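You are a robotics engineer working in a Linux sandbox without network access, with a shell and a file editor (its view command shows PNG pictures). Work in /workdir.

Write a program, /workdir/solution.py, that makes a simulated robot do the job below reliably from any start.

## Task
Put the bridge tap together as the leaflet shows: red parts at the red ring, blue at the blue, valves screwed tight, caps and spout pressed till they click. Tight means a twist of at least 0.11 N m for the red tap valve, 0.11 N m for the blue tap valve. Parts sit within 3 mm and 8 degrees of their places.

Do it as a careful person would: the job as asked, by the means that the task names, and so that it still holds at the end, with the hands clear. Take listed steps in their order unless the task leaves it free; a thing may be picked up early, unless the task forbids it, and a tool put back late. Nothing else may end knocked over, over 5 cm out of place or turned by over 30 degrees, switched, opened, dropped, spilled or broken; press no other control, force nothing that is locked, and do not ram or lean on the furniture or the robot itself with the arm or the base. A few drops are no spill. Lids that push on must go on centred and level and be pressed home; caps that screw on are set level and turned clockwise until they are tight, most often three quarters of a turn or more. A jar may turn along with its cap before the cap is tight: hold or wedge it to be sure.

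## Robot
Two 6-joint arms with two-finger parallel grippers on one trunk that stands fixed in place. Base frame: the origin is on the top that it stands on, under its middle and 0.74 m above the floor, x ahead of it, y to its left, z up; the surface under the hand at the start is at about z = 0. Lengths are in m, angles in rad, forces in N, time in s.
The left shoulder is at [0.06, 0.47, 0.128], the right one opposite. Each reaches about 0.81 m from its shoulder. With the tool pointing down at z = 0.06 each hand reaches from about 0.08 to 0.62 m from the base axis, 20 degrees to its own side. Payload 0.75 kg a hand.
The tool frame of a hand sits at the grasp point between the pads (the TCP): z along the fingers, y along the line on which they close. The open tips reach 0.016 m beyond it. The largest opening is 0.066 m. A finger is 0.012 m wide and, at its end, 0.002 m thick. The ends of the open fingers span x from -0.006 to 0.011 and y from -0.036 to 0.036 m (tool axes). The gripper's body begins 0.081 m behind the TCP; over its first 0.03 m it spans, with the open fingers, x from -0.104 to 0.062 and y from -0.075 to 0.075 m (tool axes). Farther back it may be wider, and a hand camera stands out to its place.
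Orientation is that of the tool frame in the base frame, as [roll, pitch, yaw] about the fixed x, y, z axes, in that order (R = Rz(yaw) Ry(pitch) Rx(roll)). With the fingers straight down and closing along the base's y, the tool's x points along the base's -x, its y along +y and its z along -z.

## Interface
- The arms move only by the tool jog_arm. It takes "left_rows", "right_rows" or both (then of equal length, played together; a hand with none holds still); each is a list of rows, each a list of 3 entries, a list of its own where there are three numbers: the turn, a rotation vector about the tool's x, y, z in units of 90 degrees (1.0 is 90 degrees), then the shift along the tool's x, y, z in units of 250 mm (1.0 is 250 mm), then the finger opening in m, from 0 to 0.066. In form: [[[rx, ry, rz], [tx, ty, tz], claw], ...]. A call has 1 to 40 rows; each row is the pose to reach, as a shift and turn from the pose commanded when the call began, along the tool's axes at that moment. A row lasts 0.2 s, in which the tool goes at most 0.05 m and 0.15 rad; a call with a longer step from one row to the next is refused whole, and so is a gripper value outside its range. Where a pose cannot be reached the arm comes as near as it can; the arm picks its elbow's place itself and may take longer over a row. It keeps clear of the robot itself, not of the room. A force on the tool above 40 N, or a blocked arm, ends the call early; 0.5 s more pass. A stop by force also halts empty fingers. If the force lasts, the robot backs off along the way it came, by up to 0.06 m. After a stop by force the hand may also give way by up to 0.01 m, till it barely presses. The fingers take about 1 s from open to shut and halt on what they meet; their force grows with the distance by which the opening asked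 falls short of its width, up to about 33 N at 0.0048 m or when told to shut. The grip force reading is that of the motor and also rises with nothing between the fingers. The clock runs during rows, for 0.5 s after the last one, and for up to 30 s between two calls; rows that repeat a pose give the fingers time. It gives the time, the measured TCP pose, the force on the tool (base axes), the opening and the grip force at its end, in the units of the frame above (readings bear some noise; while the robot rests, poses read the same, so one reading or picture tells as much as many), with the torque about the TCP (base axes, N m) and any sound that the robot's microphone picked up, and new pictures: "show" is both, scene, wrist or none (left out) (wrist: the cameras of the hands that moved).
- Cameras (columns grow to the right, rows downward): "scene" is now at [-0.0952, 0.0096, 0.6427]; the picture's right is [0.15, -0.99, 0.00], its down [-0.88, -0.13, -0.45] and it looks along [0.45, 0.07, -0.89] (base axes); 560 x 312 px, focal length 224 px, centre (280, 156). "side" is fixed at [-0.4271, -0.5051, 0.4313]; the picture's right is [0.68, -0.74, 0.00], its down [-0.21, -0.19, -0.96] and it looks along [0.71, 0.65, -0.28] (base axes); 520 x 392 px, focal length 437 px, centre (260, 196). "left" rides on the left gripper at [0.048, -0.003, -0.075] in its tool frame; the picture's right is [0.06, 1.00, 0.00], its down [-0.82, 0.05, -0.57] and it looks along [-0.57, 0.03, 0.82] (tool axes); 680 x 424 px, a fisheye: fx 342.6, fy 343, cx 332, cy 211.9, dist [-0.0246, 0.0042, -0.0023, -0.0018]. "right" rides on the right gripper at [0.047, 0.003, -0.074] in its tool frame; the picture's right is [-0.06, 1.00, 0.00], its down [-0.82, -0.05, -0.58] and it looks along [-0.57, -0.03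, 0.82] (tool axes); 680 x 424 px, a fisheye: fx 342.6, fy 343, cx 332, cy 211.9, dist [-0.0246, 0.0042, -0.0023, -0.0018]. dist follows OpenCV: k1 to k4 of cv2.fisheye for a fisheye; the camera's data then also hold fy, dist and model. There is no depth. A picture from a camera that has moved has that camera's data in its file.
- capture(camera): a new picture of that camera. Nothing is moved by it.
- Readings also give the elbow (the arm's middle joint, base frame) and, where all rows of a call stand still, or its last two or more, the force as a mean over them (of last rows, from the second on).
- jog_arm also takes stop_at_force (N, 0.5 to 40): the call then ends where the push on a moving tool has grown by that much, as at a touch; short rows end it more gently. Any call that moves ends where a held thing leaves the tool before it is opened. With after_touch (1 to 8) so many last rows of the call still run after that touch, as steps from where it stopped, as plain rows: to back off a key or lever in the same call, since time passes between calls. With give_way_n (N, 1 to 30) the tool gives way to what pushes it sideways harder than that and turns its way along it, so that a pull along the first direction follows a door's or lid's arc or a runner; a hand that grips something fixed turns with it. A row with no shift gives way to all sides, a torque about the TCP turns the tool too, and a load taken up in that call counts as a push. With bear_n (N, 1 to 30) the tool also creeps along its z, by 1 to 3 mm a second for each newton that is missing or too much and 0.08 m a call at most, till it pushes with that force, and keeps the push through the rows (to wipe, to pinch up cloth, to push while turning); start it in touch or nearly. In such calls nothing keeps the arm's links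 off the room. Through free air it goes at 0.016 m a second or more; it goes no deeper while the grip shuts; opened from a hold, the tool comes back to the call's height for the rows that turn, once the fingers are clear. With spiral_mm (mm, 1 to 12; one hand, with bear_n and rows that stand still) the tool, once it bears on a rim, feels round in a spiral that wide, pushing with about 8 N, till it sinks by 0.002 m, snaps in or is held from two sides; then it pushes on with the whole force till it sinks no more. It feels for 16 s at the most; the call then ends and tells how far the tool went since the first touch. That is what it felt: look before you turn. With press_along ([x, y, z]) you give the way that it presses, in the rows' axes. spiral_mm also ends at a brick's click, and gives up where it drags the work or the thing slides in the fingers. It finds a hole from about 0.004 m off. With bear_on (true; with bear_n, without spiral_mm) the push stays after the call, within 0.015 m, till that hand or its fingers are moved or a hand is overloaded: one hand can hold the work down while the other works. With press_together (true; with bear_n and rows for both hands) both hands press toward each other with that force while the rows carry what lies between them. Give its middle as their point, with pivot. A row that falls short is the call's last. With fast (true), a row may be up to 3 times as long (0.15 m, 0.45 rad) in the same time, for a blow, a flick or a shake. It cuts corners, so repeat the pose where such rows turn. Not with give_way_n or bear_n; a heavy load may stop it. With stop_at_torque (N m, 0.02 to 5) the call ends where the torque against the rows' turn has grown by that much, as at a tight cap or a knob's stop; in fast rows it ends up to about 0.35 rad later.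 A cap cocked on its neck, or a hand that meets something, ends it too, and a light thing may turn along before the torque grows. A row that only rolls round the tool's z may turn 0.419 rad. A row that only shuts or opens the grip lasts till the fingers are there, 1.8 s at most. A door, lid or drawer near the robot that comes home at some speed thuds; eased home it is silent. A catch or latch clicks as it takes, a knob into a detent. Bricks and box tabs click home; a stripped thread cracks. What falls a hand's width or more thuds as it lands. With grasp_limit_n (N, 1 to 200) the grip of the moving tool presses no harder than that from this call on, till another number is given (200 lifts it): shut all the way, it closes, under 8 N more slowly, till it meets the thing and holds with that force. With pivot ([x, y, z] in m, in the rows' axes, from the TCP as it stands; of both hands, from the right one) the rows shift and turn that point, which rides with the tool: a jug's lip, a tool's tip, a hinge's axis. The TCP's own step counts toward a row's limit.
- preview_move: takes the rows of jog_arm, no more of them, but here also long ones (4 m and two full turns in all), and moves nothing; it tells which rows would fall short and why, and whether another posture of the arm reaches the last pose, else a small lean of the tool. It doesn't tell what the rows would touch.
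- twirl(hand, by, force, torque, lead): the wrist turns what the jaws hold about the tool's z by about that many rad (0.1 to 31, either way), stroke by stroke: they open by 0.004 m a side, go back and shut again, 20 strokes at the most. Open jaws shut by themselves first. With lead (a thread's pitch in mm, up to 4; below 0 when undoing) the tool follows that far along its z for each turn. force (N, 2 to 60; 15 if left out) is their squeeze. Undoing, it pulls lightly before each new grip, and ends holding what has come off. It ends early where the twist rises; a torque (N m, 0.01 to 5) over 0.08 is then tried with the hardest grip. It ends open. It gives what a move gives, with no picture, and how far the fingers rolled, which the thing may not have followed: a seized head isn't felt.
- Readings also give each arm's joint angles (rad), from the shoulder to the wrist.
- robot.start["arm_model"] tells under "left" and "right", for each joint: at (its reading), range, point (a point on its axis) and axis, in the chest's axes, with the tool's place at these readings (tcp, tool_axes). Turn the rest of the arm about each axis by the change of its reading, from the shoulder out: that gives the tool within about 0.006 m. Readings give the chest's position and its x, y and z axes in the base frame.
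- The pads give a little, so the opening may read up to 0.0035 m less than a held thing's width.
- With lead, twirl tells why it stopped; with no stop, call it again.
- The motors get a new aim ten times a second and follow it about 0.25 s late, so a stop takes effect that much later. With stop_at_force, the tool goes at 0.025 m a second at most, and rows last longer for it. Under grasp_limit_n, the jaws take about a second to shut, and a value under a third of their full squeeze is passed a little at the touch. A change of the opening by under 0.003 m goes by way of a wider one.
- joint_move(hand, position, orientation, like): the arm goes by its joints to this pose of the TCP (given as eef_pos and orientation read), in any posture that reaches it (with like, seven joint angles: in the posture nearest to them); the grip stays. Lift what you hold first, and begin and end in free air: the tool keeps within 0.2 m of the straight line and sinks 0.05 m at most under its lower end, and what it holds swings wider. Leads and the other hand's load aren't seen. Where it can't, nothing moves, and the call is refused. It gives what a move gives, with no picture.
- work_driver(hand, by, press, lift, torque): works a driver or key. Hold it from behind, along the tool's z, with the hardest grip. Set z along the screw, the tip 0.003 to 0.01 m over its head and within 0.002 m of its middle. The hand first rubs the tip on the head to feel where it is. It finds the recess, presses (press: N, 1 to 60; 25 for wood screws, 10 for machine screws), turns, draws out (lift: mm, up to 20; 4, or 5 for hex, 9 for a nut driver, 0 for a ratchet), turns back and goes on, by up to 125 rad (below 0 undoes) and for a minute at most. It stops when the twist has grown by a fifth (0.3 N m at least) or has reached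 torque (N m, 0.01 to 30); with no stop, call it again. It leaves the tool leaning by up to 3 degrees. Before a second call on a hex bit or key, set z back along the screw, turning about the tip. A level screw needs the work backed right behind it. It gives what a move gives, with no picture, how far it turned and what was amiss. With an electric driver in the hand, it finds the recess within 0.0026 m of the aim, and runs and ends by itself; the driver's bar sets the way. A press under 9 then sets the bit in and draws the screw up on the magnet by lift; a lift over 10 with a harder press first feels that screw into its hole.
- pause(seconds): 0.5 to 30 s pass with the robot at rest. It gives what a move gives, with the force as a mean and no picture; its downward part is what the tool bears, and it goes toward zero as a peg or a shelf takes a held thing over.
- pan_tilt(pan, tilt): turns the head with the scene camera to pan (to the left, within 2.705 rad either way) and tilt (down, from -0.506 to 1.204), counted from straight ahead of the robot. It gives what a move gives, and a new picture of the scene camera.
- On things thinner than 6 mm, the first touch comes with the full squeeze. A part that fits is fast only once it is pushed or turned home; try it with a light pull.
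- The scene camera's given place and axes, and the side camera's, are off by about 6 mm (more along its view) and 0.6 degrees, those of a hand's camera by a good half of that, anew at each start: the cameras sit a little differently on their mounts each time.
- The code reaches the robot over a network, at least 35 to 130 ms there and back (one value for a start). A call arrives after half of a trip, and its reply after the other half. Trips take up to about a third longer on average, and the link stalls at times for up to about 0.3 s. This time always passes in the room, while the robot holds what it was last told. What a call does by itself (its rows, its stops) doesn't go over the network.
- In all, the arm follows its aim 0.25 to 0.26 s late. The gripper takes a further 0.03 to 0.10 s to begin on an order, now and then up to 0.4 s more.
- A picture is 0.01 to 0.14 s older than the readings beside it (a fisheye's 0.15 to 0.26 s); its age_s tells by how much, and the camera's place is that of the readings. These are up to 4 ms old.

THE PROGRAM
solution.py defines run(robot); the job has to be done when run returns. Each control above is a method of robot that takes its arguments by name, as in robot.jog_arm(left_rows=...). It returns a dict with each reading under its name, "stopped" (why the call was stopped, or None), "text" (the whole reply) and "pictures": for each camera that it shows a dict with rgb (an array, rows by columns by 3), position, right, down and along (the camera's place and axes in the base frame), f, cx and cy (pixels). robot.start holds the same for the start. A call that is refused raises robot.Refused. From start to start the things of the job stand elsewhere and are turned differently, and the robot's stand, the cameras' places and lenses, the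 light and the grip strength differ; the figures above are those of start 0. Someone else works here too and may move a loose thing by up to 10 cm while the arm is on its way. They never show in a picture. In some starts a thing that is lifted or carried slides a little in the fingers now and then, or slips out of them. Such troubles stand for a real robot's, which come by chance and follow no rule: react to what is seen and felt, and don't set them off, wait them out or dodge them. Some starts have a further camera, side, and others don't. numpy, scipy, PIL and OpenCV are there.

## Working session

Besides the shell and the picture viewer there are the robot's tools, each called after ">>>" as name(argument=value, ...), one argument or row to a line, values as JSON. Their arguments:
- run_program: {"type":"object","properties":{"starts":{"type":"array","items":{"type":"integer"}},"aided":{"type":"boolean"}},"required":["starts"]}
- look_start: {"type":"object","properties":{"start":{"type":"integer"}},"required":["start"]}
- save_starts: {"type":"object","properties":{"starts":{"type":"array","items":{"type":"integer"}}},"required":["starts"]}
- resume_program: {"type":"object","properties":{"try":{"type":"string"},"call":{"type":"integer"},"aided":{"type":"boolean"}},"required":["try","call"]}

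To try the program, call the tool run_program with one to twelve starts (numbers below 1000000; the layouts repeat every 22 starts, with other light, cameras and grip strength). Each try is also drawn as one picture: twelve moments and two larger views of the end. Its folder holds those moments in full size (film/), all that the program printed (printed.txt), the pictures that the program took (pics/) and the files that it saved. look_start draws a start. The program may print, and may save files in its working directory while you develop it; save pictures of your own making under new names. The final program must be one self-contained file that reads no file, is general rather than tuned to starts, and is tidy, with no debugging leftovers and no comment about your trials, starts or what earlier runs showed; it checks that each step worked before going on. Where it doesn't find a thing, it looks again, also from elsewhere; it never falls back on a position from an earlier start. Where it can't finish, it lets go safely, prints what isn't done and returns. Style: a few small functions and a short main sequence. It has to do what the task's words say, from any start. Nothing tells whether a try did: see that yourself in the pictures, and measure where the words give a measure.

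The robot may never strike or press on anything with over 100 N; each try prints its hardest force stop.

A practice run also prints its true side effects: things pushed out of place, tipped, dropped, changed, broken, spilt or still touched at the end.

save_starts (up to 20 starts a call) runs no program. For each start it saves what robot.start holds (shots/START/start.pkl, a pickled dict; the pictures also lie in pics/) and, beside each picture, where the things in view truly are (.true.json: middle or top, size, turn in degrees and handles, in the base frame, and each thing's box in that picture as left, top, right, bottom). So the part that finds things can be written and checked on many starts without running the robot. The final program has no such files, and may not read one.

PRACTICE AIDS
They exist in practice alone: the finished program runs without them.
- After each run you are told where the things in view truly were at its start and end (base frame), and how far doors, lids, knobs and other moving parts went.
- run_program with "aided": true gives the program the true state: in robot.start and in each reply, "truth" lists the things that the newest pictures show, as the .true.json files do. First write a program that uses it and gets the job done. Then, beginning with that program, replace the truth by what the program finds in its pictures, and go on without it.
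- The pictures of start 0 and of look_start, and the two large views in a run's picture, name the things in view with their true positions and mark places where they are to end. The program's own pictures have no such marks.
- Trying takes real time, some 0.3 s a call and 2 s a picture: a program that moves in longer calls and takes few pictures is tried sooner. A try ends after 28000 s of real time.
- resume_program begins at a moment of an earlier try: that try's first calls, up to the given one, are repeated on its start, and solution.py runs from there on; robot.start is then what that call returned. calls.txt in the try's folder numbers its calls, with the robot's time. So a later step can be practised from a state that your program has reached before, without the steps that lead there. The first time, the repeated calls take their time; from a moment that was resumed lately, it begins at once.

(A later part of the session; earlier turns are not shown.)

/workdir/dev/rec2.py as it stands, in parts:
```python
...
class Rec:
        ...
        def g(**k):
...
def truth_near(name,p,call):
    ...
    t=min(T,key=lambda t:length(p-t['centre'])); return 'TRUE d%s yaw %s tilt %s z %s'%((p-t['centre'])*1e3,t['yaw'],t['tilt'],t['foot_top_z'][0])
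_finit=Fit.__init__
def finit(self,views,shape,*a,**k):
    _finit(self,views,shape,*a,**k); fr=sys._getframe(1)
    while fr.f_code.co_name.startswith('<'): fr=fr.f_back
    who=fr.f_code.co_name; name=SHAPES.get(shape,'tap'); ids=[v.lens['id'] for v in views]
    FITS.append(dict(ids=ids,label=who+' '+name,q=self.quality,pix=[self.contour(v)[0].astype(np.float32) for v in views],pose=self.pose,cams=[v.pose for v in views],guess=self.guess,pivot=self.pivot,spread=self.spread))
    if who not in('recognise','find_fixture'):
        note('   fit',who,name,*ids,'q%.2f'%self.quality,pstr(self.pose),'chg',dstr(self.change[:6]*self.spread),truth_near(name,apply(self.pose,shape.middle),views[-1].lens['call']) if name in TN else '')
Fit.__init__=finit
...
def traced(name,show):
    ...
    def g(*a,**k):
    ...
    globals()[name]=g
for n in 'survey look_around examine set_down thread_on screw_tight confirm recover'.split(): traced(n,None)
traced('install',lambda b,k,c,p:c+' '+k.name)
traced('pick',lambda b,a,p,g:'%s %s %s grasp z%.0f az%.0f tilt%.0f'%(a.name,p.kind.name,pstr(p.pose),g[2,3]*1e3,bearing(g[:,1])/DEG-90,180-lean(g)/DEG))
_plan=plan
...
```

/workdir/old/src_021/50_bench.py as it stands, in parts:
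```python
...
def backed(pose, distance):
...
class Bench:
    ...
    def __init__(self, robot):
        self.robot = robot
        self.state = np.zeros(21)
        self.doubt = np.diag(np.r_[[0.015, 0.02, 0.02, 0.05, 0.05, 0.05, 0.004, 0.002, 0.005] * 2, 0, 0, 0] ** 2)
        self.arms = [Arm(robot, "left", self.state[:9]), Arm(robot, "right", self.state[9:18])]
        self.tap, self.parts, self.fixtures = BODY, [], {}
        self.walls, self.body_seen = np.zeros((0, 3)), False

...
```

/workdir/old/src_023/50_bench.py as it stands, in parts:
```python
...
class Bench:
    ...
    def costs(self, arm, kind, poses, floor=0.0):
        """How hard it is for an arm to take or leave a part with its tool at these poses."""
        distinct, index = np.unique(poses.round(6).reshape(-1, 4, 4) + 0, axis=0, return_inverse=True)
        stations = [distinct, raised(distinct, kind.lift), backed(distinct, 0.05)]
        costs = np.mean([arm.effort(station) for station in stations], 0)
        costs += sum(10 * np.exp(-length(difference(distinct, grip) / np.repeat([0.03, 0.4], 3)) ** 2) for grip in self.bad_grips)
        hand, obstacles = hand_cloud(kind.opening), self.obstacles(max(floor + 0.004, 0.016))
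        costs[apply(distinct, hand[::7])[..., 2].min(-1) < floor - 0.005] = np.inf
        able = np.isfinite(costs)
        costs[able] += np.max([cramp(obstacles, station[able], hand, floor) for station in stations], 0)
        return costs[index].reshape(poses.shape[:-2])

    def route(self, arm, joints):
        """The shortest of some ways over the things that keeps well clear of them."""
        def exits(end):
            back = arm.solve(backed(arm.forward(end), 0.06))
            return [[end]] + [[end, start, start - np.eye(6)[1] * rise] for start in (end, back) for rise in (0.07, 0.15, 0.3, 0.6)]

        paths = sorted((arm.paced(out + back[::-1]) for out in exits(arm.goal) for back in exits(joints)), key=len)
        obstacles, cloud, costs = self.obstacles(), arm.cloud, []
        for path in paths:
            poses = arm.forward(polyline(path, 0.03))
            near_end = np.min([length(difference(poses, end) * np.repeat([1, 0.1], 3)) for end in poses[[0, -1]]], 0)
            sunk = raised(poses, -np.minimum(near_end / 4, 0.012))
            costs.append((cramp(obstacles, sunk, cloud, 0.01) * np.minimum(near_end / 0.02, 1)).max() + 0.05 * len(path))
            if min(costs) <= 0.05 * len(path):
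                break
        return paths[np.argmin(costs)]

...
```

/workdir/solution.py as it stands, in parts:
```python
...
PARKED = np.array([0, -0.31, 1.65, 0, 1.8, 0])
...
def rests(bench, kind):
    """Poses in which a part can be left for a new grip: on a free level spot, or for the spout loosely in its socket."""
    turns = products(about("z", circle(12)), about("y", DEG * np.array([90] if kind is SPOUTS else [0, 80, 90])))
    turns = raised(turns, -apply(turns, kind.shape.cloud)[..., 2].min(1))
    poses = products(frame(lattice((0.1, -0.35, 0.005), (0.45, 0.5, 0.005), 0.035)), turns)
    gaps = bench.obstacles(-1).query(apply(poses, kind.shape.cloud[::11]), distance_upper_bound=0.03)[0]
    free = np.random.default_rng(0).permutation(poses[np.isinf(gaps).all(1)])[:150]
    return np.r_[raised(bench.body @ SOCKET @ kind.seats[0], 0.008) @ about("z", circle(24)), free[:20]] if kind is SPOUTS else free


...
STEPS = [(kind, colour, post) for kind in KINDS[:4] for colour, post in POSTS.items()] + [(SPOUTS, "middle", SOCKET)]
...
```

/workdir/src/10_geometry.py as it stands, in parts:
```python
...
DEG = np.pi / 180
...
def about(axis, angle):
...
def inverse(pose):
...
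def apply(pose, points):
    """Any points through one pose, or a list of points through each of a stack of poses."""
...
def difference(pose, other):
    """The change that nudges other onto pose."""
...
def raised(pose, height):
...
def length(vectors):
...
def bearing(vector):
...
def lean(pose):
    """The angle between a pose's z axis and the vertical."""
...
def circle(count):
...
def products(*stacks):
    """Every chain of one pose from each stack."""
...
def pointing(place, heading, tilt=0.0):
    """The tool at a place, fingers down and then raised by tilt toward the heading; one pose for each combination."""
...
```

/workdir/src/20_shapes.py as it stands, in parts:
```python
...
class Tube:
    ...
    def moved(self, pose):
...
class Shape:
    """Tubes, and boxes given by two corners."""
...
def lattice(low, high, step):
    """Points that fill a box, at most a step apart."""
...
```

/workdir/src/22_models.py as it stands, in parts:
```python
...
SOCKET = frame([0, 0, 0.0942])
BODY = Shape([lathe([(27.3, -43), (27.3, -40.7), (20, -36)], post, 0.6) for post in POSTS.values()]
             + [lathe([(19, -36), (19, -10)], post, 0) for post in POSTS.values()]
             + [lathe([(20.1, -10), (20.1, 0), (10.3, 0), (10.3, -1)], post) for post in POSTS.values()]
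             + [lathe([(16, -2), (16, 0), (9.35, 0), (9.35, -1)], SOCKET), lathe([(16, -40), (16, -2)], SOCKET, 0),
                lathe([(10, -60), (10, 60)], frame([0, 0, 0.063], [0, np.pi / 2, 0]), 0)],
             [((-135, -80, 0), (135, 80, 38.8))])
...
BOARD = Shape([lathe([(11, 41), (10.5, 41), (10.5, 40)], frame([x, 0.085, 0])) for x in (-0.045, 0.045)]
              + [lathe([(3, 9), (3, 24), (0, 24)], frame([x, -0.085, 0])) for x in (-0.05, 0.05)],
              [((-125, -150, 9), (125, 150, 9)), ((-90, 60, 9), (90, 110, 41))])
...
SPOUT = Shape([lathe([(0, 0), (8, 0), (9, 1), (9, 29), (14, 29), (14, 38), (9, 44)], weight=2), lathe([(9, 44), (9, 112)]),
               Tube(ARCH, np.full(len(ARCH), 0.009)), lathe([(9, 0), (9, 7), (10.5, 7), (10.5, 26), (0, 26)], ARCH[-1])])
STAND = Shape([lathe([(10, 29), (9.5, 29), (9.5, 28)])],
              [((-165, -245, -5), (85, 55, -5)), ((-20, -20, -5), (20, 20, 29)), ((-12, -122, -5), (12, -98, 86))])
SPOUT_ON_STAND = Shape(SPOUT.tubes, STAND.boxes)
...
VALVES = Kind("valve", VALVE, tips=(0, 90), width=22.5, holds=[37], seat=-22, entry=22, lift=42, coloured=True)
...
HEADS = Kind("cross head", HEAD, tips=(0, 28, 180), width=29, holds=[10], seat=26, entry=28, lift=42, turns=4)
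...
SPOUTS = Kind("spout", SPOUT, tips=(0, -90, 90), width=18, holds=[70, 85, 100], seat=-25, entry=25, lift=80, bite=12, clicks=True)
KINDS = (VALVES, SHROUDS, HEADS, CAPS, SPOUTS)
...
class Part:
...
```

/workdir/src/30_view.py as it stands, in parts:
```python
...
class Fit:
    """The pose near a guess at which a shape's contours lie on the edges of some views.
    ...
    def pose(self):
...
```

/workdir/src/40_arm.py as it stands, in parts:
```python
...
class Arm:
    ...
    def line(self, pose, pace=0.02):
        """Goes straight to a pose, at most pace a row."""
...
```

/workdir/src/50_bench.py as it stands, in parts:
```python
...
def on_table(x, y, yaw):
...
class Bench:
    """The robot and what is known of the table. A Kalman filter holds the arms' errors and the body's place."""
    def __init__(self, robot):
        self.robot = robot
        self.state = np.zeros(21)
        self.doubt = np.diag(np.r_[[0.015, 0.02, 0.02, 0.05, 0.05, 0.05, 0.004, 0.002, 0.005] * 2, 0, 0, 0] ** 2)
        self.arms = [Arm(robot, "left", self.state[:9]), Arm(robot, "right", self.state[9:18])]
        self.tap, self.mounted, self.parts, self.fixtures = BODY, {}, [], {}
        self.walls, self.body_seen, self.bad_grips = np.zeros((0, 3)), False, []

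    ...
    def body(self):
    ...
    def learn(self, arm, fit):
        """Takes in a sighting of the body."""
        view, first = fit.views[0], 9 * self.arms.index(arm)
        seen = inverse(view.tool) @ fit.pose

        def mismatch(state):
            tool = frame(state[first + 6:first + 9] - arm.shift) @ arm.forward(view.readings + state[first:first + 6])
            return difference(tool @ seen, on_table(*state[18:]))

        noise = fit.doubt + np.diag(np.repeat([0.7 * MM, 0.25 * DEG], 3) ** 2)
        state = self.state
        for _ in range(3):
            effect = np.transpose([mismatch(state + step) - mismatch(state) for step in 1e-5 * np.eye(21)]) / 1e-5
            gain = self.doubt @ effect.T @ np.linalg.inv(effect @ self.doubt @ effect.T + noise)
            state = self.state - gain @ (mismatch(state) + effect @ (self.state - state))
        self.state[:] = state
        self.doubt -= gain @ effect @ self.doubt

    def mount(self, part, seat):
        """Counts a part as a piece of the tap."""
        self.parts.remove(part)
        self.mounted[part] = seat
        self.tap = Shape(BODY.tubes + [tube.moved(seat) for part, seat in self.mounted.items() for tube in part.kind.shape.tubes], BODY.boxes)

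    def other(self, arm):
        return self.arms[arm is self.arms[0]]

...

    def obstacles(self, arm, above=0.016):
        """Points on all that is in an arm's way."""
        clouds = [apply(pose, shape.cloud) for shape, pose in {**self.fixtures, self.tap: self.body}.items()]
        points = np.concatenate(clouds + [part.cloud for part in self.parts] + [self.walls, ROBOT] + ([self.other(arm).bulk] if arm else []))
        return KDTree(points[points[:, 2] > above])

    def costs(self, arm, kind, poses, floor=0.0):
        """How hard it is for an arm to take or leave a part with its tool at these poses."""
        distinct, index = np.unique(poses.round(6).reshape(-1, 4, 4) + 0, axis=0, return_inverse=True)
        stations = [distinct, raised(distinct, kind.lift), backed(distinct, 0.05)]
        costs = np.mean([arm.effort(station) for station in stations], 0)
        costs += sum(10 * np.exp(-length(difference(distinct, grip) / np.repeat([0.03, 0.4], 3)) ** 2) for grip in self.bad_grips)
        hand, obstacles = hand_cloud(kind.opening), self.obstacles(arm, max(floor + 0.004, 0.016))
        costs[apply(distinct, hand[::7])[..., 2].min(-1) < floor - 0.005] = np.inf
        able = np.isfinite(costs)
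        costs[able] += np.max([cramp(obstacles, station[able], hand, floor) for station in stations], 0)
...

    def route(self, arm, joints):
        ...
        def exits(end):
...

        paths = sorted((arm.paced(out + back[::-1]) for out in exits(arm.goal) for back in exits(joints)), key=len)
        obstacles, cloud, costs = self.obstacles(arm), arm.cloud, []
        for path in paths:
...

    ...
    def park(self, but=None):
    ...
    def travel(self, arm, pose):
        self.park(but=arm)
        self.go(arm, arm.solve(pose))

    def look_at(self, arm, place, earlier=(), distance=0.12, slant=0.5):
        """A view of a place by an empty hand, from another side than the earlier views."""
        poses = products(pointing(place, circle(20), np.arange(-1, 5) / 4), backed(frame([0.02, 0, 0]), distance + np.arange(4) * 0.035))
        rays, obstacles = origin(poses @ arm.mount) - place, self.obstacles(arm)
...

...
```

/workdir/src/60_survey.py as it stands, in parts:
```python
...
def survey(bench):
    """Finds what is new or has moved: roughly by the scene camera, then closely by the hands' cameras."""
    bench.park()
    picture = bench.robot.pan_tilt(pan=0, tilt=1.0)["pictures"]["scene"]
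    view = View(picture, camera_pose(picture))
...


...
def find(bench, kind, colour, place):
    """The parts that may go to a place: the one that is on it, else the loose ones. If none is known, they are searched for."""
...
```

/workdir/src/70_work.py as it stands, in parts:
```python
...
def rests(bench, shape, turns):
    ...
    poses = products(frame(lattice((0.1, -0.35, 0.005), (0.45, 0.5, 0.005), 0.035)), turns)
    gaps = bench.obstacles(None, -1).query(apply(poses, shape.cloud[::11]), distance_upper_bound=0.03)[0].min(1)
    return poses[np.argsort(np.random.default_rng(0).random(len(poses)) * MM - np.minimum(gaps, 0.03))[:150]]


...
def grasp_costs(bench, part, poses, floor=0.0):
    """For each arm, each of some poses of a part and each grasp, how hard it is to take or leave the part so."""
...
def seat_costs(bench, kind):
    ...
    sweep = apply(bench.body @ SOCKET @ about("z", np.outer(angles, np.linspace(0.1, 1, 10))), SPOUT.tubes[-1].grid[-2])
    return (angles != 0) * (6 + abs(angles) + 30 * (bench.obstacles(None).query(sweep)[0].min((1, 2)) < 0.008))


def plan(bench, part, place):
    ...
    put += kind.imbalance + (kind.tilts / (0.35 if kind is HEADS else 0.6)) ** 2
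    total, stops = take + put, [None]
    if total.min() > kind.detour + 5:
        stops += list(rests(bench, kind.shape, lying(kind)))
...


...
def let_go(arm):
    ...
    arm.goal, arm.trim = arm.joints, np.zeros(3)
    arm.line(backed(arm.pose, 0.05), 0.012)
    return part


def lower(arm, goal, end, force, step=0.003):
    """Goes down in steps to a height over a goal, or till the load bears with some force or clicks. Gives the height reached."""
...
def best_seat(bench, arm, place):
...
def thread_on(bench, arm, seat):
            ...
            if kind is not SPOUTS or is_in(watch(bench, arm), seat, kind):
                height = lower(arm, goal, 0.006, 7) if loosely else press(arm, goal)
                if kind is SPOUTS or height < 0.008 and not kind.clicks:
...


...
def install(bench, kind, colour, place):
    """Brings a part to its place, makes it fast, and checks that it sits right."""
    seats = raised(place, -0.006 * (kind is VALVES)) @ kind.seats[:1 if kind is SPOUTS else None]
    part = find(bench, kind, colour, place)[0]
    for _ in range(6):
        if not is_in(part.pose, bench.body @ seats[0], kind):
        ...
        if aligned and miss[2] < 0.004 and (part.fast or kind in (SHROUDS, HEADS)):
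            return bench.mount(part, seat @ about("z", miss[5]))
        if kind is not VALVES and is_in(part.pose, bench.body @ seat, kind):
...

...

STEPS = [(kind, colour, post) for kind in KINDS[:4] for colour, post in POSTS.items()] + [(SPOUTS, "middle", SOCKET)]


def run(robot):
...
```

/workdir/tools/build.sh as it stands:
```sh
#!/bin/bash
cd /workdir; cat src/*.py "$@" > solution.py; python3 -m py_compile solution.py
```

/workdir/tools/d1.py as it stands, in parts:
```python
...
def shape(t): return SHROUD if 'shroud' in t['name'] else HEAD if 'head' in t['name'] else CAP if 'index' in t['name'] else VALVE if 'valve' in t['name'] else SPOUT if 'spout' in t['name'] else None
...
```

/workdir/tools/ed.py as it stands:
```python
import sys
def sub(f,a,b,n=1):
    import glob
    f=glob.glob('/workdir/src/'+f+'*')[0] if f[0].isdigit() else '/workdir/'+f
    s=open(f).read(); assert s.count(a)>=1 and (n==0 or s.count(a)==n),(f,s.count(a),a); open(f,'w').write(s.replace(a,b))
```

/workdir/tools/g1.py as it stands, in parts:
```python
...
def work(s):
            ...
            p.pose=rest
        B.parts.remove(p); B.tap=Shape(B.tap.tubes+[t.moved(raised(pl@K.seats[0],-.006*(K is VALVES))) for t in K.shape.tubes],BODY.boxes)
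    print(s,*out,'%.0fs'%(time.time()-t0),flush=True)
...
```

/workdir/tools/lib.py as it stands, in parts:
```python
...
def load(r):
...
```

```bash
cd /workdir/tools; python3 - <<'E'
from ed import sub
sub('70','''    total, stops = take + put, [None]
    if total.min() > kind.detour + 5:''','''    total, stops, detour = take + put, [None], 25 if kind is SPOUTS else 10
    if total.min() > detour + 6:''')
sub('70','kind.detour','detour')
sub('50','self.obstacles(arm, max(','self.obstacles(max(')
sub('50','''    def obstacles(self, arm, above=0.016):
        """Points on all that is in an arm's way."""
''','''    def obstacles(self, above=0.016, arms=()):
''')
sub('50','([self.other(arm).bulk] if arm else [])','[arm.bulk for arm in arms]')
sub('50','self.obstacles(arm)','self.obstacles(arms=[self.other(arm)])',0)
sub('50','''        poses = products(pointing(place, circle(20)''','''        self.park(but=arm)
        poses = products(pointing(place, circle(20)''')
sub('50','''        costs += sum(10 * np.exp(-length(difference(distinct, grip) / np.repeat([0.03, 0.4], 3)) ** 2) for grip in self.bad_grips)
''','')
sub('50','self.walls, self.body_seen, self.bad_grips = np.zeros((0, 3)), False, []','self.walls, self.body_seen = np.zeros((0, 3)), False')
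sub('70','obstacles(None, -1)','obstacles(-1)'); sub('70','obstacles(None)','obstacles()'); sub('70','obstacles(arm)','obstacles()')
sub('70','''    arm.line(backed(arm.pose, 0.05), 0.012)
''','''    with contextlib.suppress(Trouble):
        arm.line(backed(arm.pose, 0.05), 0.012)
''')
sub('70','''                height = lower(arm, goal, 0.006, 7) if''','''                bench.park()
                height = lower(arm, goal, 0.006, 7) if''')
s=open('../src/50_bench.py').read(); a=s.index('    def mount(self'); b=s.index('    def other(self')
open('../src/50_bench.py','w').write(s[:a]+'''    def mount(self, step, part=None):
        """Makes a part that is on the body a piece of the tap; the one that was so for this step counts as loose again."""
        if earlier := self.mounted.pop(step, None):
            self.parts.append(dataclasses.replace(earlier, pose=self.body @ earlier.pose))
        if part:
            self.parts.remove(part)
            self.mounted[step] = dataclasses.replace(part, pose=inverse(self.body) @ part.pose)
        tubes = [tube.moved(piece.pose) for piece in self.mounted.values() for tube in piece.kind.shape.tubes]
        self.tap = Shape(BODY.tubes + tubes, BODY.boxes)

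'''+s[b:])
sub('70','''    part = find(bench, kind, colour, place)[0]
    for _ in range(6):''','''    bench.mount((kind, colour))
    part = find(bench, kind, colour, place)[0]
    for _ in range(6):''')
sub('70','''            return bench.mount(part, seat @ about("z", miss[5]))''','''            part.pose = bench.body @ seat @ about("z", miss[5])
            return bench.mount((kind, colour), part)''')
sub('70','''[(SPOUTS, "middle", SOCKET)]
''','''[(SPOUTS, "middle", SOCKET)]
STEPS += [step for step in STEPS if step[0] is HEADS]  # a touch can turn a head, so both are checked again
''')
sub('dev/rec2.py',"thread_on screw_tight confirm recover","thread_on screw_tight measure watch adjust recover")
sub('dev/rec2.py',"traced('install',lambda b,k,c,p:c+' '+k.name)",'''def pk(p): return (p.kind.name,p.colour,p.pose,p.fast)
def snap(b): return dict(state=b.state.copy(),doubt=b.doubt.copy(),mounted=[(c,pk(p)) for (k,c),p in b.mounted.items()],parts=[pk(p) for p in b.parts],board=b.fixtures.get(BOARD),stand=b.fixtures.get(STAND),walls=b.walls[b.walls[:,2]==0],mount=[a.mount for a in b.arms])
traced('install',lambda b,k,c,p:KEEP.setdefault('check',{}).update({len(LOG)-1:snap(b)}) or '%s %s @%d'%(c,k.name,len(LOG)-1))''')
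sub('dev/rec2.py',"traced('pick',","traced('take_hold',")
sub('dev/rec2.py',"180-lean(g)/DEG))","p.kind.tilts[np.abs(p.kind.grasps-g).sum((1,2)).argmin()]/DEG))")
sub('dev/rec2.py',"while fr.f_code.co_name.startswith('<'):","while fr.f_code.co_name.startswith(('<','best_fit')):")
sub('dev/rec2.py',"truth_near(name,apply(self.pose,shape.middle),","truth_near(name,apply((true_body(views[-1].lens['call']) if who in('watch','measure') else np.eye(4))@self.pose,shape.middle),")
sub('dev/rec2.py',"_finit=Fit.__init__",'''def true_body(call):
    for _,_,o in LOG[call::-1]:
        for t in o.get('truth') or []:
            if 'body' in t['name']: return on_table(*t['centre'][:2],t['yaw']*DEG)
    return np.eye(4)
_finit=Fit.__init__''')
sub('tools/g1.py',"B.parts.remove(p); B.tap=Shape(B.tap.tubes+[t.moved(raised(pl@K.seats[0],-.006*(K is VALVES))) for t in K.shape.tubes],BODY.boxes)","""if K is SPOUTS:
            B.parts.remove(p); a.load=Part(K,'grey',inverse(g)); seat=best_seat(B,a,pl); a.load=None; B.parts.append(p); p.pose=raised(B.body@seat,.004); out.append('yaw%.0f'%(bearing(seat[:,0])/DEG))
            for _ in range(3):
                ang=difference(B.body@pl,p.pose)[5]
                if abs(ang)<.01: break
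                sh=np.linspace(0,1,9); c=np.maximum.accumulate(grasp_costs(B,p,p.pose@about('z',sh*ang)),1)+((sh<1)*(28-20*sh))[:,None]+(K.tilts/.6)**2
                i,st,gi=np.unravel_index(c.argmin(),c.shape); g=K.grasps[gi]; out.append('adj%s%.0f/t%.0fz%.0faz%.0f:%.1f'%('LR'[i],c.min(),K.tilts[gi]/DEG,g[2,3]*1e3,bearing(g[:,1])/DEG-90,sh[st])); p.pose=p.pose@about('z',sh[st]*ang)
        p.pose=B.body@raised(pl@K.seats[0],-.006*(K is VALVES)); B.mount((K,col),p)""")
sub('tools/g1.py',"        for _ in range(3):\n            c,p,a,g,rest","        p=ps[0]\n        for _ in range(3*(K is SPOUTS or len(sys.argv)<3)):\n            c,p,a,g,rest")
E
cat > ../dev/res.py <<'E'


def restore(robot,run,call):
    import glob
    L=pickle.load(open(glob.glob('/workdir/runs/'+run)[0]+'/log.pkl','rb')); now=robot.start; robot.start=L['log'][0][2]
    b=Bench(robot); robot.start=now; K={k.name:k for k in KINDS}; un=lambda p:Part(K[p[0]],*p[1:])
    if 'check' in L['keep']: S=L['keep']['check'][call]
    else:
        F={f['label']:f['pose'] for f in L['fits'][::-1]}
        S=dict(state=L['keep']['state'],doubt=b.doubt/10+1e-6*np.eye(21),mount=L['keep']['mount'],board=F['measure_fixture BOARD'],stand=F['measure_fixture SPOUT_ON_STAND'],walls=lattice((.53,-.25,0),(.53,.25,0),.012),
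               parts=[('spout','grey',F['measure_stand SPOUT'],False)],mounted=[(c,(k.name,c,raised(p@k.seats[0],-.006*(k is VALVES)),True)) for k,c,p in STEPS[:8]])
    b.state[:]=S['state']; b.doubt=S['doubt']; b.body_seen=True; b.fixtures={BOARD:S['board'],STAND:S['stand']}; b.parts=list(map(un,S['parts']))
    b.walls=(S['walls'][:,None]+lattice((0,0,0),(0,0,.27),.012)).reshape(-1,3); b.mounted={(K[p[0]],c):un(p) for c,p in S['mounted']}; b.mount(None)
    for a,m in zip(b.arms,S['mount']):
        a.mount=m; a.reply=now; a.goal=a.joints; a.aim=a.read_pose
        if length(a.goal-PARKED)<.1: a.goal=PARKED
    return b
def main(robot):
    bench=restore(robot,*FROM)
    for step in STEPS[len(bench.mounted):]: install(bench,*step)
    bench.park()
E
./build.sh dev/rec2.py; export OMP_NUM_THREADS=1; time python3 g1.py 'range(22)' s
```

```text
0 sR3/t40z73az-180 yaw0 - - 6s
1 sR4/t40z73az-180 yaw0 - - 8s
2 sR4/t40z73az0 yaw0 - - 7s
3 sR6/t40z73az0 yaw0 - - 5s
5 sR3/t40z73az-180 yaw0 - - 5s
4 sR3/t40z73az-180 yaw0 - - 6s
6 sR3/t40z73az-180 yaw0 - - 5s
7 sR3/t40z73az0 yaw0 - - 6s
8 sR3/t40z73az-180 yaw0 - - 8s
9 sR4/t40z73az-180 yaw0 - - 7s
10 sR5/t40z73az0 yaw0 - - 7s
11 sR5/t40z73az-180 yaw0 - - 7s
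12 sR4/t40z73az0 yaw0 - - 8s
13 sR3/t40z73az-180 yaw0 - - 9s
15 sR4/t40z73az-180 yaw0 - - 6s
14 sR10/t40z73az-180 yaw60 adjR3/t40z73az-135:1.0 - - 14s
17 sL8/t60z102az0 yaw0 - - 7s
18 sR3/t40z73az-180 yaw0 - - 6s
19 sR10/t50z73az-180 yaw0 - - 8s
16 sR16/t70z102az-180 yaw-45 adjL2/t40z73az-30:1.0 - - 28s
21 sR4/t40z73az0 yaw0 - - 4s
20 sR6/t40z73az0 yaw0 - - 5s
real	1m28.503s
user	2m50.909s
sys	0m1.447s
```

```bash
cd /workdir; wc -l src/* dev/rec2.py dev/res.py; cat src/70_work.py
```

```text
  105 src/10_geometry.py
   75 src/20_shapes.py
  107 src/22_models.py
  176 src/30_view.py
  140 src/35_search.py
  177 src/40_arm.py
  148 src/50_bench.py
  138 src/60_survey.py
  370 src/70_work.py
   90 dev/rec2.py
   21 dev/res.py
 1547 total


# ---------------------------------------------------------------- taking and moving parts

def rests(bench, shape, turns):
    """Poses in which a shape, turned in one of some ways, can be left on a free level spot."""
    turns = frame(-apply(turns, [shape.middle])[:, 0]) @ turns
    turns = raised(turns, -apply(turns, shape.cloud)[..., 2].min(1))
    poses = products(frame(lattice((0.1, -0.35, 0.005), (0.45, 0.5, 0.005), 0.035)), turns)
    gaps = bench.obstacles(-1).query(apply(poses, shape.cloud[::11]), distance_upper_bound=0.03)[0].min(1)
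    return poses[np.argsort(np.random.default_rng(0).random(len(poses)) * MM - np.minimum(gaps, 0.03))[:150]]


def lying(kind):
    """The ways to leave a part: upright, or on its side, from where it may drop onto its foot."""
    return products(about("z", circle(12)), about("y", DEG * np.array([-90, 90] if kind is SPOUTS else [0, 80, 90])))


def grasp_costs(bench, part, poses, floor=0.0):
    """For each arm, each of some poses of a part and each grasp, how hard it is to take or leave the part so."""
    kind = part.kind
    own = [cramp(KDTree(kind.shape.cloud), backed(kind.grasps, way), hand_cloud(kind.opening), -1) for way in (0, 0.025, 0.05)]
    bench.parts.remove(part)
    costs = [bench.costs(arm, kind, poses[:, None] @ kind.grasps, floor) for arm in bench.arms]
    bench.parts.append(part)
    return costs + np.max(own, 0)


def seat_costs(bench, kind):
    """The spout may go in pointing elsewhere, at the cost of turning it afterwards, which needs room."""
    if kind is not SPOUTS:
        return np.zeros(len(kind.seats))
    angles = bearing(kind.seats[:, :, 0])
    sweep = apply(bench.body @ SOCKET @ about("z", np.outer(angles, np.linspace(0.1, 1, 10))), SPOUT.tubes[-1].grid[-2])
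    return (angles != 0) * (6 + abs(angles) + 30 * (bench.obstacles().query(sweep)[0].min((1, 2)) < 0.008))


def plan(bench, part, place):
    """The cost, arm and grasp of the best way to bring a part to a place; and a pose to leave it in first, or None."""
    kind = part.kind
    take = grasp_costs(bench, part, part.pose[None], part.cloud[:, 2].min()) + kind.imbalance
    put = (grasp_costs(bench, part, bench.body @ place @ kind.seats) + seat_costs(bench, kind)[:, None]).min(1, keepdims=True)
    put += kind.imbalance + (kind.tilts / (0.35 if kind is HEADS else 0.6)) ** 2
    total, stops, detour = take + put, [None], 25 if kind is SPOUTS else 10
    if total.min() > detour + 6:
        stops += list(rests(bench, kind.shape, lying(kind)))
        between = grasp_costs(bench, part, np.array(stops[1:]), 0.005)
        onward = (between + put).min((0, 2), keepdims=True).clip(0, 30) + 3 * lean(np.array(stops[1:]))[:, None]
        total = np.concatenate([total, detour + take + between + onward / 2], 1)
    arm, stop, grasp = np.unravel_index(total.argmin(), total.shape)
    return total.min(), part, bench.arms[arm], kind.grasps[grasp], stops[stop]


def take_hold(bench, arm, part, grasp):
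    """Takes a last look at a part and grips it. Gives the tool's goal."""
    kind = part.kind
    arm.claw = kind.opening
    bench.travel(arm, backed(part.pose @ grasp, 0.05))
    fit = Fit([arm.look()], kind.shape, part.pose, (3, 3, 2, 0.5, 0.5, 2))
    bench.parts.remove(part)
    grip = fit.pose @ grasp
    arm.shunned.append(grip)
    if fit.quality < 0.28:
        raise Trouble(f"the {kind.name} is no longer where it was")
    arm.line(backed(grip, 0.025))
    arm.correct()
    arm.line(grip, 0.012)
    if length(arm.lag) > 0.0025:
        arm.correct()
        arm.line(grip)
    if abs(arm.grip(0) - kind.width) > 0.0045:
        raise Trouble(f"the fingers did not close well on the {kind.name}")
    arm.shunned.pop()
    arm.load = Part(kind, part.colour, inverse(arm.pose) @ fit.pose)
    arm.load.pose[1, 3] -= apply(arm.load.pose, origin(grasp))[1]
    return grip


def pick(bench, arm, part, grasp):
    arm.line(raised(take_hold(bench, arm, part, grasp), part.kind.lift), 0.007)
    if part.kind is not SPOUTS:
        arm.look_at_load((2, 0.7, 1.5, 1, 2.5, 2))


def let_go(arm):
    """Opens the fingers a little and draws the hand back. Gives the part that was held, where it was left."""
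    part, arm.load = arm.load and dataclasses.replace(arm.load, pose=arm.pose @ arm.load.pose), None
    arm.grip(min(arm.reading("grip_width") + 0.016, OPEN))
    arm.goal, arm.trim = arm.joints, np.zeros(3)
    with contextlib.suppress(Trouble):
        arm.line(backed(arm.pose, 0.05), 0.012)
    return part


def lower(arm, goal, end, force, step=0.003):
    """Goes down in steps to a height over a goal, or till the load bears with some force or clicks. Gives the height reached."""
    for height in np.r_[np.arange(origin(arm.forward(arm.goal) - goal)[2] - step, end + MM, -step), end]:
        arm.line(raised(goal, height), 0.003)
        arm.load.fast = any(sound in arm.reply["text"] for sound in ("snap", "click"))
        if arm.load.fast or arm.lag[2] > 0.002 and arm.reading("force")[2] > force:
            break
    return origin(arm.pose - goal)[2]


def set_down(bench, arm, rest):
    """Leaves the load on the bench and notes how it has come to lie."""
    goal = rest @ inverse(arm.load.pose)
    bench.travel(arm, raised(goal, 0.03))
    arm.line(raised(goal, 0.011), 0.006)
    lower(arm, goal, -0.015, 7)
    inspect(bench, examine(bench, let_go(arm).middle))


# ---------------------------------------------------------------- putting parts on

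def see_body(bench, view, spot):
    """The body's pose as a view has it, most exactly about a spot on it."""
    whole = Fit([view], bench.tap, bench.body, (2.5, 2.5, 1.5, 0.5, 0.5, 1), bench.body @ spot)
    if whole.quality < 0.22:
        bench.body_seen = False
        raise Trouble("the tap's body is no longer where it was")
    near = Shape([tube for tube in bench.tap.tubes if length(origin(tube.poses[-1]) - origin(spot)) < 0.036])
    return Fit([view], near, whole.pose, (1, 1, 0.7, 0.3, 0.3, 0.3), whole.pose @ spot).pose


def views_of_tap(bench, arm, spot, *stance):
    """Two views of a spot on the body, with the cameras' poses in the body's frame."""
    views = bench.look_twice(arm, origin(bench.body @ spot), *stance)
    for view in views:
        seen = Fit([view], bench.tap, bench.body, (3, 3, 2, 0.7, 0.7, 1), bench.body @ spot)
        if seen.quality > 0.33:
            bench.learn(arm, seen)
        view.pose = inverse(seen.pose) @ view.pose
    return views


def sight(bench, arm, seat):
    """Brings the load near its seat, so that the hand's camera sees both. Gives the tool's pose that would seat it."""
    kind, goal = arm.load.kind, bench.body @ seat @ inverse(arm.load.pose)
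    top = raised(seat, kind.lift - 0.016)
    shifts = np.outer(np.arange(-0.04, 0.12, 0.008), unit(np.cross(UP, goal[:3, 1])))
    poses = products(frame(shifts), raised(goal, kind.lift + np.array([0, 0.02, 0.04])))
    costs = arm.effort(poses) + cramp(bench.obstacles(), poses, arm.cloud, 0) + length(origin(poses - goal)) / 0.04
    bench.travel(arm, poses[np.argmin(costs + abs(origin(inverse(poses) @ bench.body @ top)[:, 0] - 0.034) / 0.008)])
    goal = see_body(bench, arm.look_at_load((1, 0.5, 1, 0.7, 1.5, 1)), top) @ seat @ inverse(arm.load.pose)
    arm.line(raised(goal, max(origin(arm.pose - goal)[2], kind.lift) - 0.002))
    return goal


def watch(bench, arm):
    """The other hand's camera measures where the held spout is. Gives its pose in the body's frame."""
    views = views_of_tap(bench, bench.other(arm), raised(SOCKET, 0.015), 0.15, 1.0)
    tool = inverse(bench.body) @ arm.pose
    fit = best_fit(views, SPOUT, tool @ arm.load.pose, (4, 3, 4, 2, 3, 2), tool)
    if fit.quality < 0.15:
        raise Trouble("the spout does not sit right in the fingers")
    arm.load.pose = inverse(tool) @ fit.pose
    return fit.pose


def sight_spout(bench, arm, seat):
    """The spout hides its socket from the hand that holds it, so it is brought down under the other hand's eye."""
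    goal = bench.body @ seat @ inverse(arm.load.pose)
    if length(origin(arm.pose - goal)) > SPOUTS.lift:
        bench.travel(arm, raised(goal, SPOUTS.lift))
    for _ in range(4):
        miss = difference(watch(bench, arm), raised(seat, SPOUTS.entry + 0.012))
        goal = bench.body @ seat @ inverse(arm.load.pose)
        if length(miss[:3]) < 0.008 and length(miss[3:]) < 3 * DEG:
            break
        arm.line(raised(goal, max(miss[2], 0) + SPOUTS.entry + 0.015), 0.008)
        arm.line(raised(goal, SPOUTS.entry + 0.012), 0.008)
    return goal


def best_seat(bench, arm, place):
    kind = arm.load.kind
    goals = bench.body @ place @ kind.seats @ inverse(arm.load.pose)
    costs = bench.costs(arm, kind, goals) + seat_costs(bench, kind) + 0.3 * length(difference(goals, arm.pose))
    if costs.min() > 30:
        raise Trouble(f"the {kind.name} can't be put on as it is held")
    return place @ kind.seats[costs.argmin()]


def press(arm, goal):
    return lower(arm, goal, *((-0.025, 22) if arm.load.kind.clicks else (-0.006, 10)), 0.004)


def thread_on(bench, arm, seat):
    """Lowers the load onto its seat. Where it meets a rim it is lifted and tried where the way in is then most likely."""
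    kind = arm.load.kind
    loosely = kind is SPOUTS and abs(bearing(seat[:, 0])) > DEG
    offsets = np.random.default_rng(0).normal(size=(600, 3)) * (0.002, 0.002, 0)
    covered, chances = np.exp(-(length(offsets - offsets[:, None]) / 0.0016) ** 4), np.ones(len(offsets))
    for attempt in range(18):
        if attempt % 3 == 0 or kind is SPOUTS:
            seated = (sight_spout if kind is SPOUTS else sight)(bench, arm, seat)
            chances **= 0.5
        goal = frame(offsets[np.argmax(covered @ chances)] * (attempt > 0)) @ seated
        arm.line(raised(goal, kind.entry + 0.007), 0.006)
        arm.correct(0.6)
        height = lower(arm, goal, kind.entry - 0.012, 8)
        chances *= 1 - 0.8 * np.exp(-(length(offsets - origin(arm.pose - seated) * (1, 1, 0)) / 0.0016) ** 4)
        if height < kind.entry - 0.005 and not arm.load.fast:
            if kind is not SPOUTS or is_in(watch(bench, arm), seat, kind):
                bench.park()
                height = lower(arm, goal, 0.006, 7) if loosely else press(arm, goal)
                if kind is SPOUTS or height < 0.008 and not kind.clicks:
                    return
        if arm.load.fast:
            return
        arm.line(raised(goal, kind.entry + 0.014), 0.008)
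    raise Trouble(f"the {kind.name} does not go on")


def bring(bench, kind, colour, place):
    """Puts a part on its place on the body, by way of new grips where one won't do."""
    for _ in range(5):
        cost, part, arm, grasp, rest = min((plan(bench, part, place) for part in find(bench, kind, colour, place)), key=lambda way: way[0])
        if cost > 70:
            bench.parts.remove(part)
            raise Trouble(f"no hand can take the {kind.name} as it lies")
        pick(bench, arm, part, grasp)
        if rest is None:
            thread_on(bench, arm, best_seat(bench, arm, place))
            bench.parts.append(let_go(arm))
            return bench.parts[-1]
        set_down(bench, arm, rest)
    raise Trouble(f"the {kind.name} can't be got into a good grip")


# ---------------------------------------------------------------- making parts fast

STROKE, TIGHT = 2 * np.pi / 3, 0.11


def reach_hexagon(bench, hexagon):
    """Brings open fingers down around a valve, so that they have room for a stroke. Gives the arm."""
    starts = pointing(origin(bench.body @ hexagon), circle(24))
    strokes = starts[:, None] @ about("z", np.linspace(0, STROKE + 0.3, 9))
    costs = np.array([bench.costs(arm, VALVES, strokes).max(1) for arm in bench.arms])
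    if not np.isfinite(costs.min()):
        raise Trouble("no hand reaches the valve from above")
    arm, start = bench.arms[costs.min(1).argmin()], starts[costs.min(0).argmin()]
    arm.claw = VALVES.opening
    bench.travel(arm, raised(start, 0.05))
    start[:3, 3] = origin(see_body(bench, arm.look(), hexagon) @ hexagon)
    arm.line(raised(start, 0.02))
    arm.correct()
    arm.line(start, 0.01)
    return arm


def turn(arm, angle, pace, torque):
    """Turns the hand clockwise. Tells whether it met that torque on the way."""
    arm.follow(arm.goal + np.outer(np.linspace(0, angle, int(angle / pace) + 1)[1:], np.eye(6)[5]), stop_at_torque=torque)
    return "torque" in (arm.reply["stopped"] or "")


def screw_tight(bench, valve, place):
    """Turns a valve by its hexagon, a third of a turn at a time, till it twice takes well over the twist that is asked."""
    for height in (0.027, 0.023, 0.022):
        arm = reach_hexagon(bench, raised(place, height))
        start = arm.goal
        for _ in range(13):
            if abs(arm.grip(0) - VALVES.width) > 0.0025:
                break
            valve.fast = turn(arm, STROKE, 0.13, 1.4 * TIGHT) and turn(arm, 0.3, 0.03, 1.8 * TIGHT)
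            if not arm.sure:
                break
            arm.grip(VALVES.opening)
            arm.follow(arm.paced([arm.goal, start]))
        let_go(arm)
        if valve.fast:
            return


def adjust(bench, part, seat):
    """Grips a part that is on its place, turns it toward its seat as far as one grip allows, and there presses it home."""
    kind, shares = part.kind, np.linspace(0, 1, 9)
    angle = difference(bench.body @ seat, part.pose)[5]
    costs = np.maximum.accumulate(grasp_costs(bench, part, part.pose @ about("z", shares * angle)), 1)
    costs += ((shares < 1) * (28 - 20 * shares))[:, None] + (kind.tilts / 0.6) ** 2
    index, stop, grasp = np.unravel_index(costs.argmin(), costs.shape)
    if costs.min() > 50:
        raise Trouble(f"no hand can take the {kind.name} where it sits")
    arm = bench.arms[index]
    grip = take_hold(bench, arm, part, kind.grasps[grasp])
    turns = np.outer(eased(abs(angle) / 0.06) * shares[stop] * angle, np.eye(6)[5])
    way = nudged(grip, turns, frame(apply(grip @ inverse(kind.grasps[grasp]), origin(kind.grasps[grasp]) * UP)))
    if arm.follow(arm.solve(way)) and shares[stop] == 1:
        press(arm, raised(way[-1], origin(bench.body @ seat - part.pose)[2]))
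        arm.load.fast = True
    bench.parts.append(let_go(arm))
    return bench.parts[-1]


def measure(bench, part, seats):
    """Looks from two sides at a part on the tap. Gives the nearest of some seats and how far the part is off it."""
    arm, shape = min(bench.arms, key=lambda arm: length(origin(arm.pose) - part.middle)), part.kind.shape
    guess = seats[0] @ about("z", bearing((inverse(bench.body @ seats[0]) @ part.pose)[:, 0]))
    stance = (raised(SOCKET, 0.015), 0.15, 0.9) if shape is SPOUT else (guess @ frame(shape.middle), 0.09 + shape.size / 2)
    fit = best_fit(views_of_tap(bench, arm, *stance), shape, guess, (0.7, 0.7, 2.5, 1.5, 1.5, 5))
    if fit.quality < 0.25:
        bench.parts.remove(part)
        raise Trouble(f"the {part.kind.name} is not seen on the tap")
    part.pose, misses = bench.body @ fit.pose, difference(fit.pose, seats)
    return seats[length(misses).argmin()], misses[length(misses).argmin()]


def install(bench, kind, colour, place):
    """Brings a part to its place, makes it fast, and checks that it sits right."""
    seats = raised(place, -0.006 * (kind is VALVES)) @ kind.seats[:1 if kind is SPOUTS else None]
    bench.mount((kind, colour))
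    part = find(bench, kind, colour, place)[0]
    for _ in range(6):
        if not is_in(part.pose, bench.body @ seats[0], kind):
            part = bring(bench, kind, colour, place)
        if kind is VALVES:
            screw_tight(bench, part, place)
        seat, miss = measure(bench, part, seats)
        aligned = kind not in (HEADS, SPOUTS) or abs(miss[5]) < 4.5 * DEG
        if aligned and miss[2] < 0.004 and (part.fast or kind in (SHROUDS, HEADS)):
            part.pose = bench.body @ seat @ about("z", miss[5])
            return bench.mount((kind, colour), part)
        if kind is not VALVES and is_in(part.pose, bench.body @ seat, kind):
            part = adjust(bench, part, seat if not aligned else seat @ about("z", miss[5]))
    raise Trouble(f"the {kind.name} does not sit right on the tap")


# ---------------------------------------------------------------- the job

def recover(bench):
    """Puts down what is held and frees the hands."""
    for arm in bench.arms:
        if load := arm.load:
            as_held = pointing((0, 0, 0), circle(6), (0, 0.4)) @ load.pose
            poses = rests(bench, load.kind.shape, np.r_[lying(load.kind), as_held])
            costs = bench.costs(arm, load.kind, poses @ inverse(load.pose), 0.005)
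            unsteady = 1 - (abs(poses[:, 2, 0]) if load.kind is SPOUTS else poses[:, 2, 2])
            set_down(bench, arm, poses[np.argmin(costs + 10 * np.sqrt(abs(unsteady)))])
        elif arm.claw < OPEN and not np.allclose(arm.goal, PARKED):
            let_go(arm)


def persist(bench, step, *details):
    """Does a step; after trouble it frees the hands, looks the bench over and tries again. Tells whether it worked."""
    for attempt in range(8):
        try:
            if attempt:
                recover(bench)
                survey(bench)
            step(bench, *details)
            return True
        except (Trouble, bench.robot.Refused) as trouble:
            print(f"Trouble: {trouble}.")
    return False


STEPS = [(kind, colour, post) for kind in KINDS[:4] for colour, post in POSTS.items()] + [(SPOUTS, "middle", SOCKET)]
STEPS += [step for step in STEPS if step[0] is HEADS]  # a touch can turn a head, so both are checked again


def run(robot):
    bench = Bench(robot)
    get_ready(bench)
    left = list(itertools.dropwhile(lambda step: persist(bench, install, *step), STEPS))
    persist(bench, recover)
    persist(bench, Bench.park)
    print("Not done: " + ", ".join(f"{colour} {kind.name}" for kind, colour, _ in left) if left else "The tap is together.")
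```

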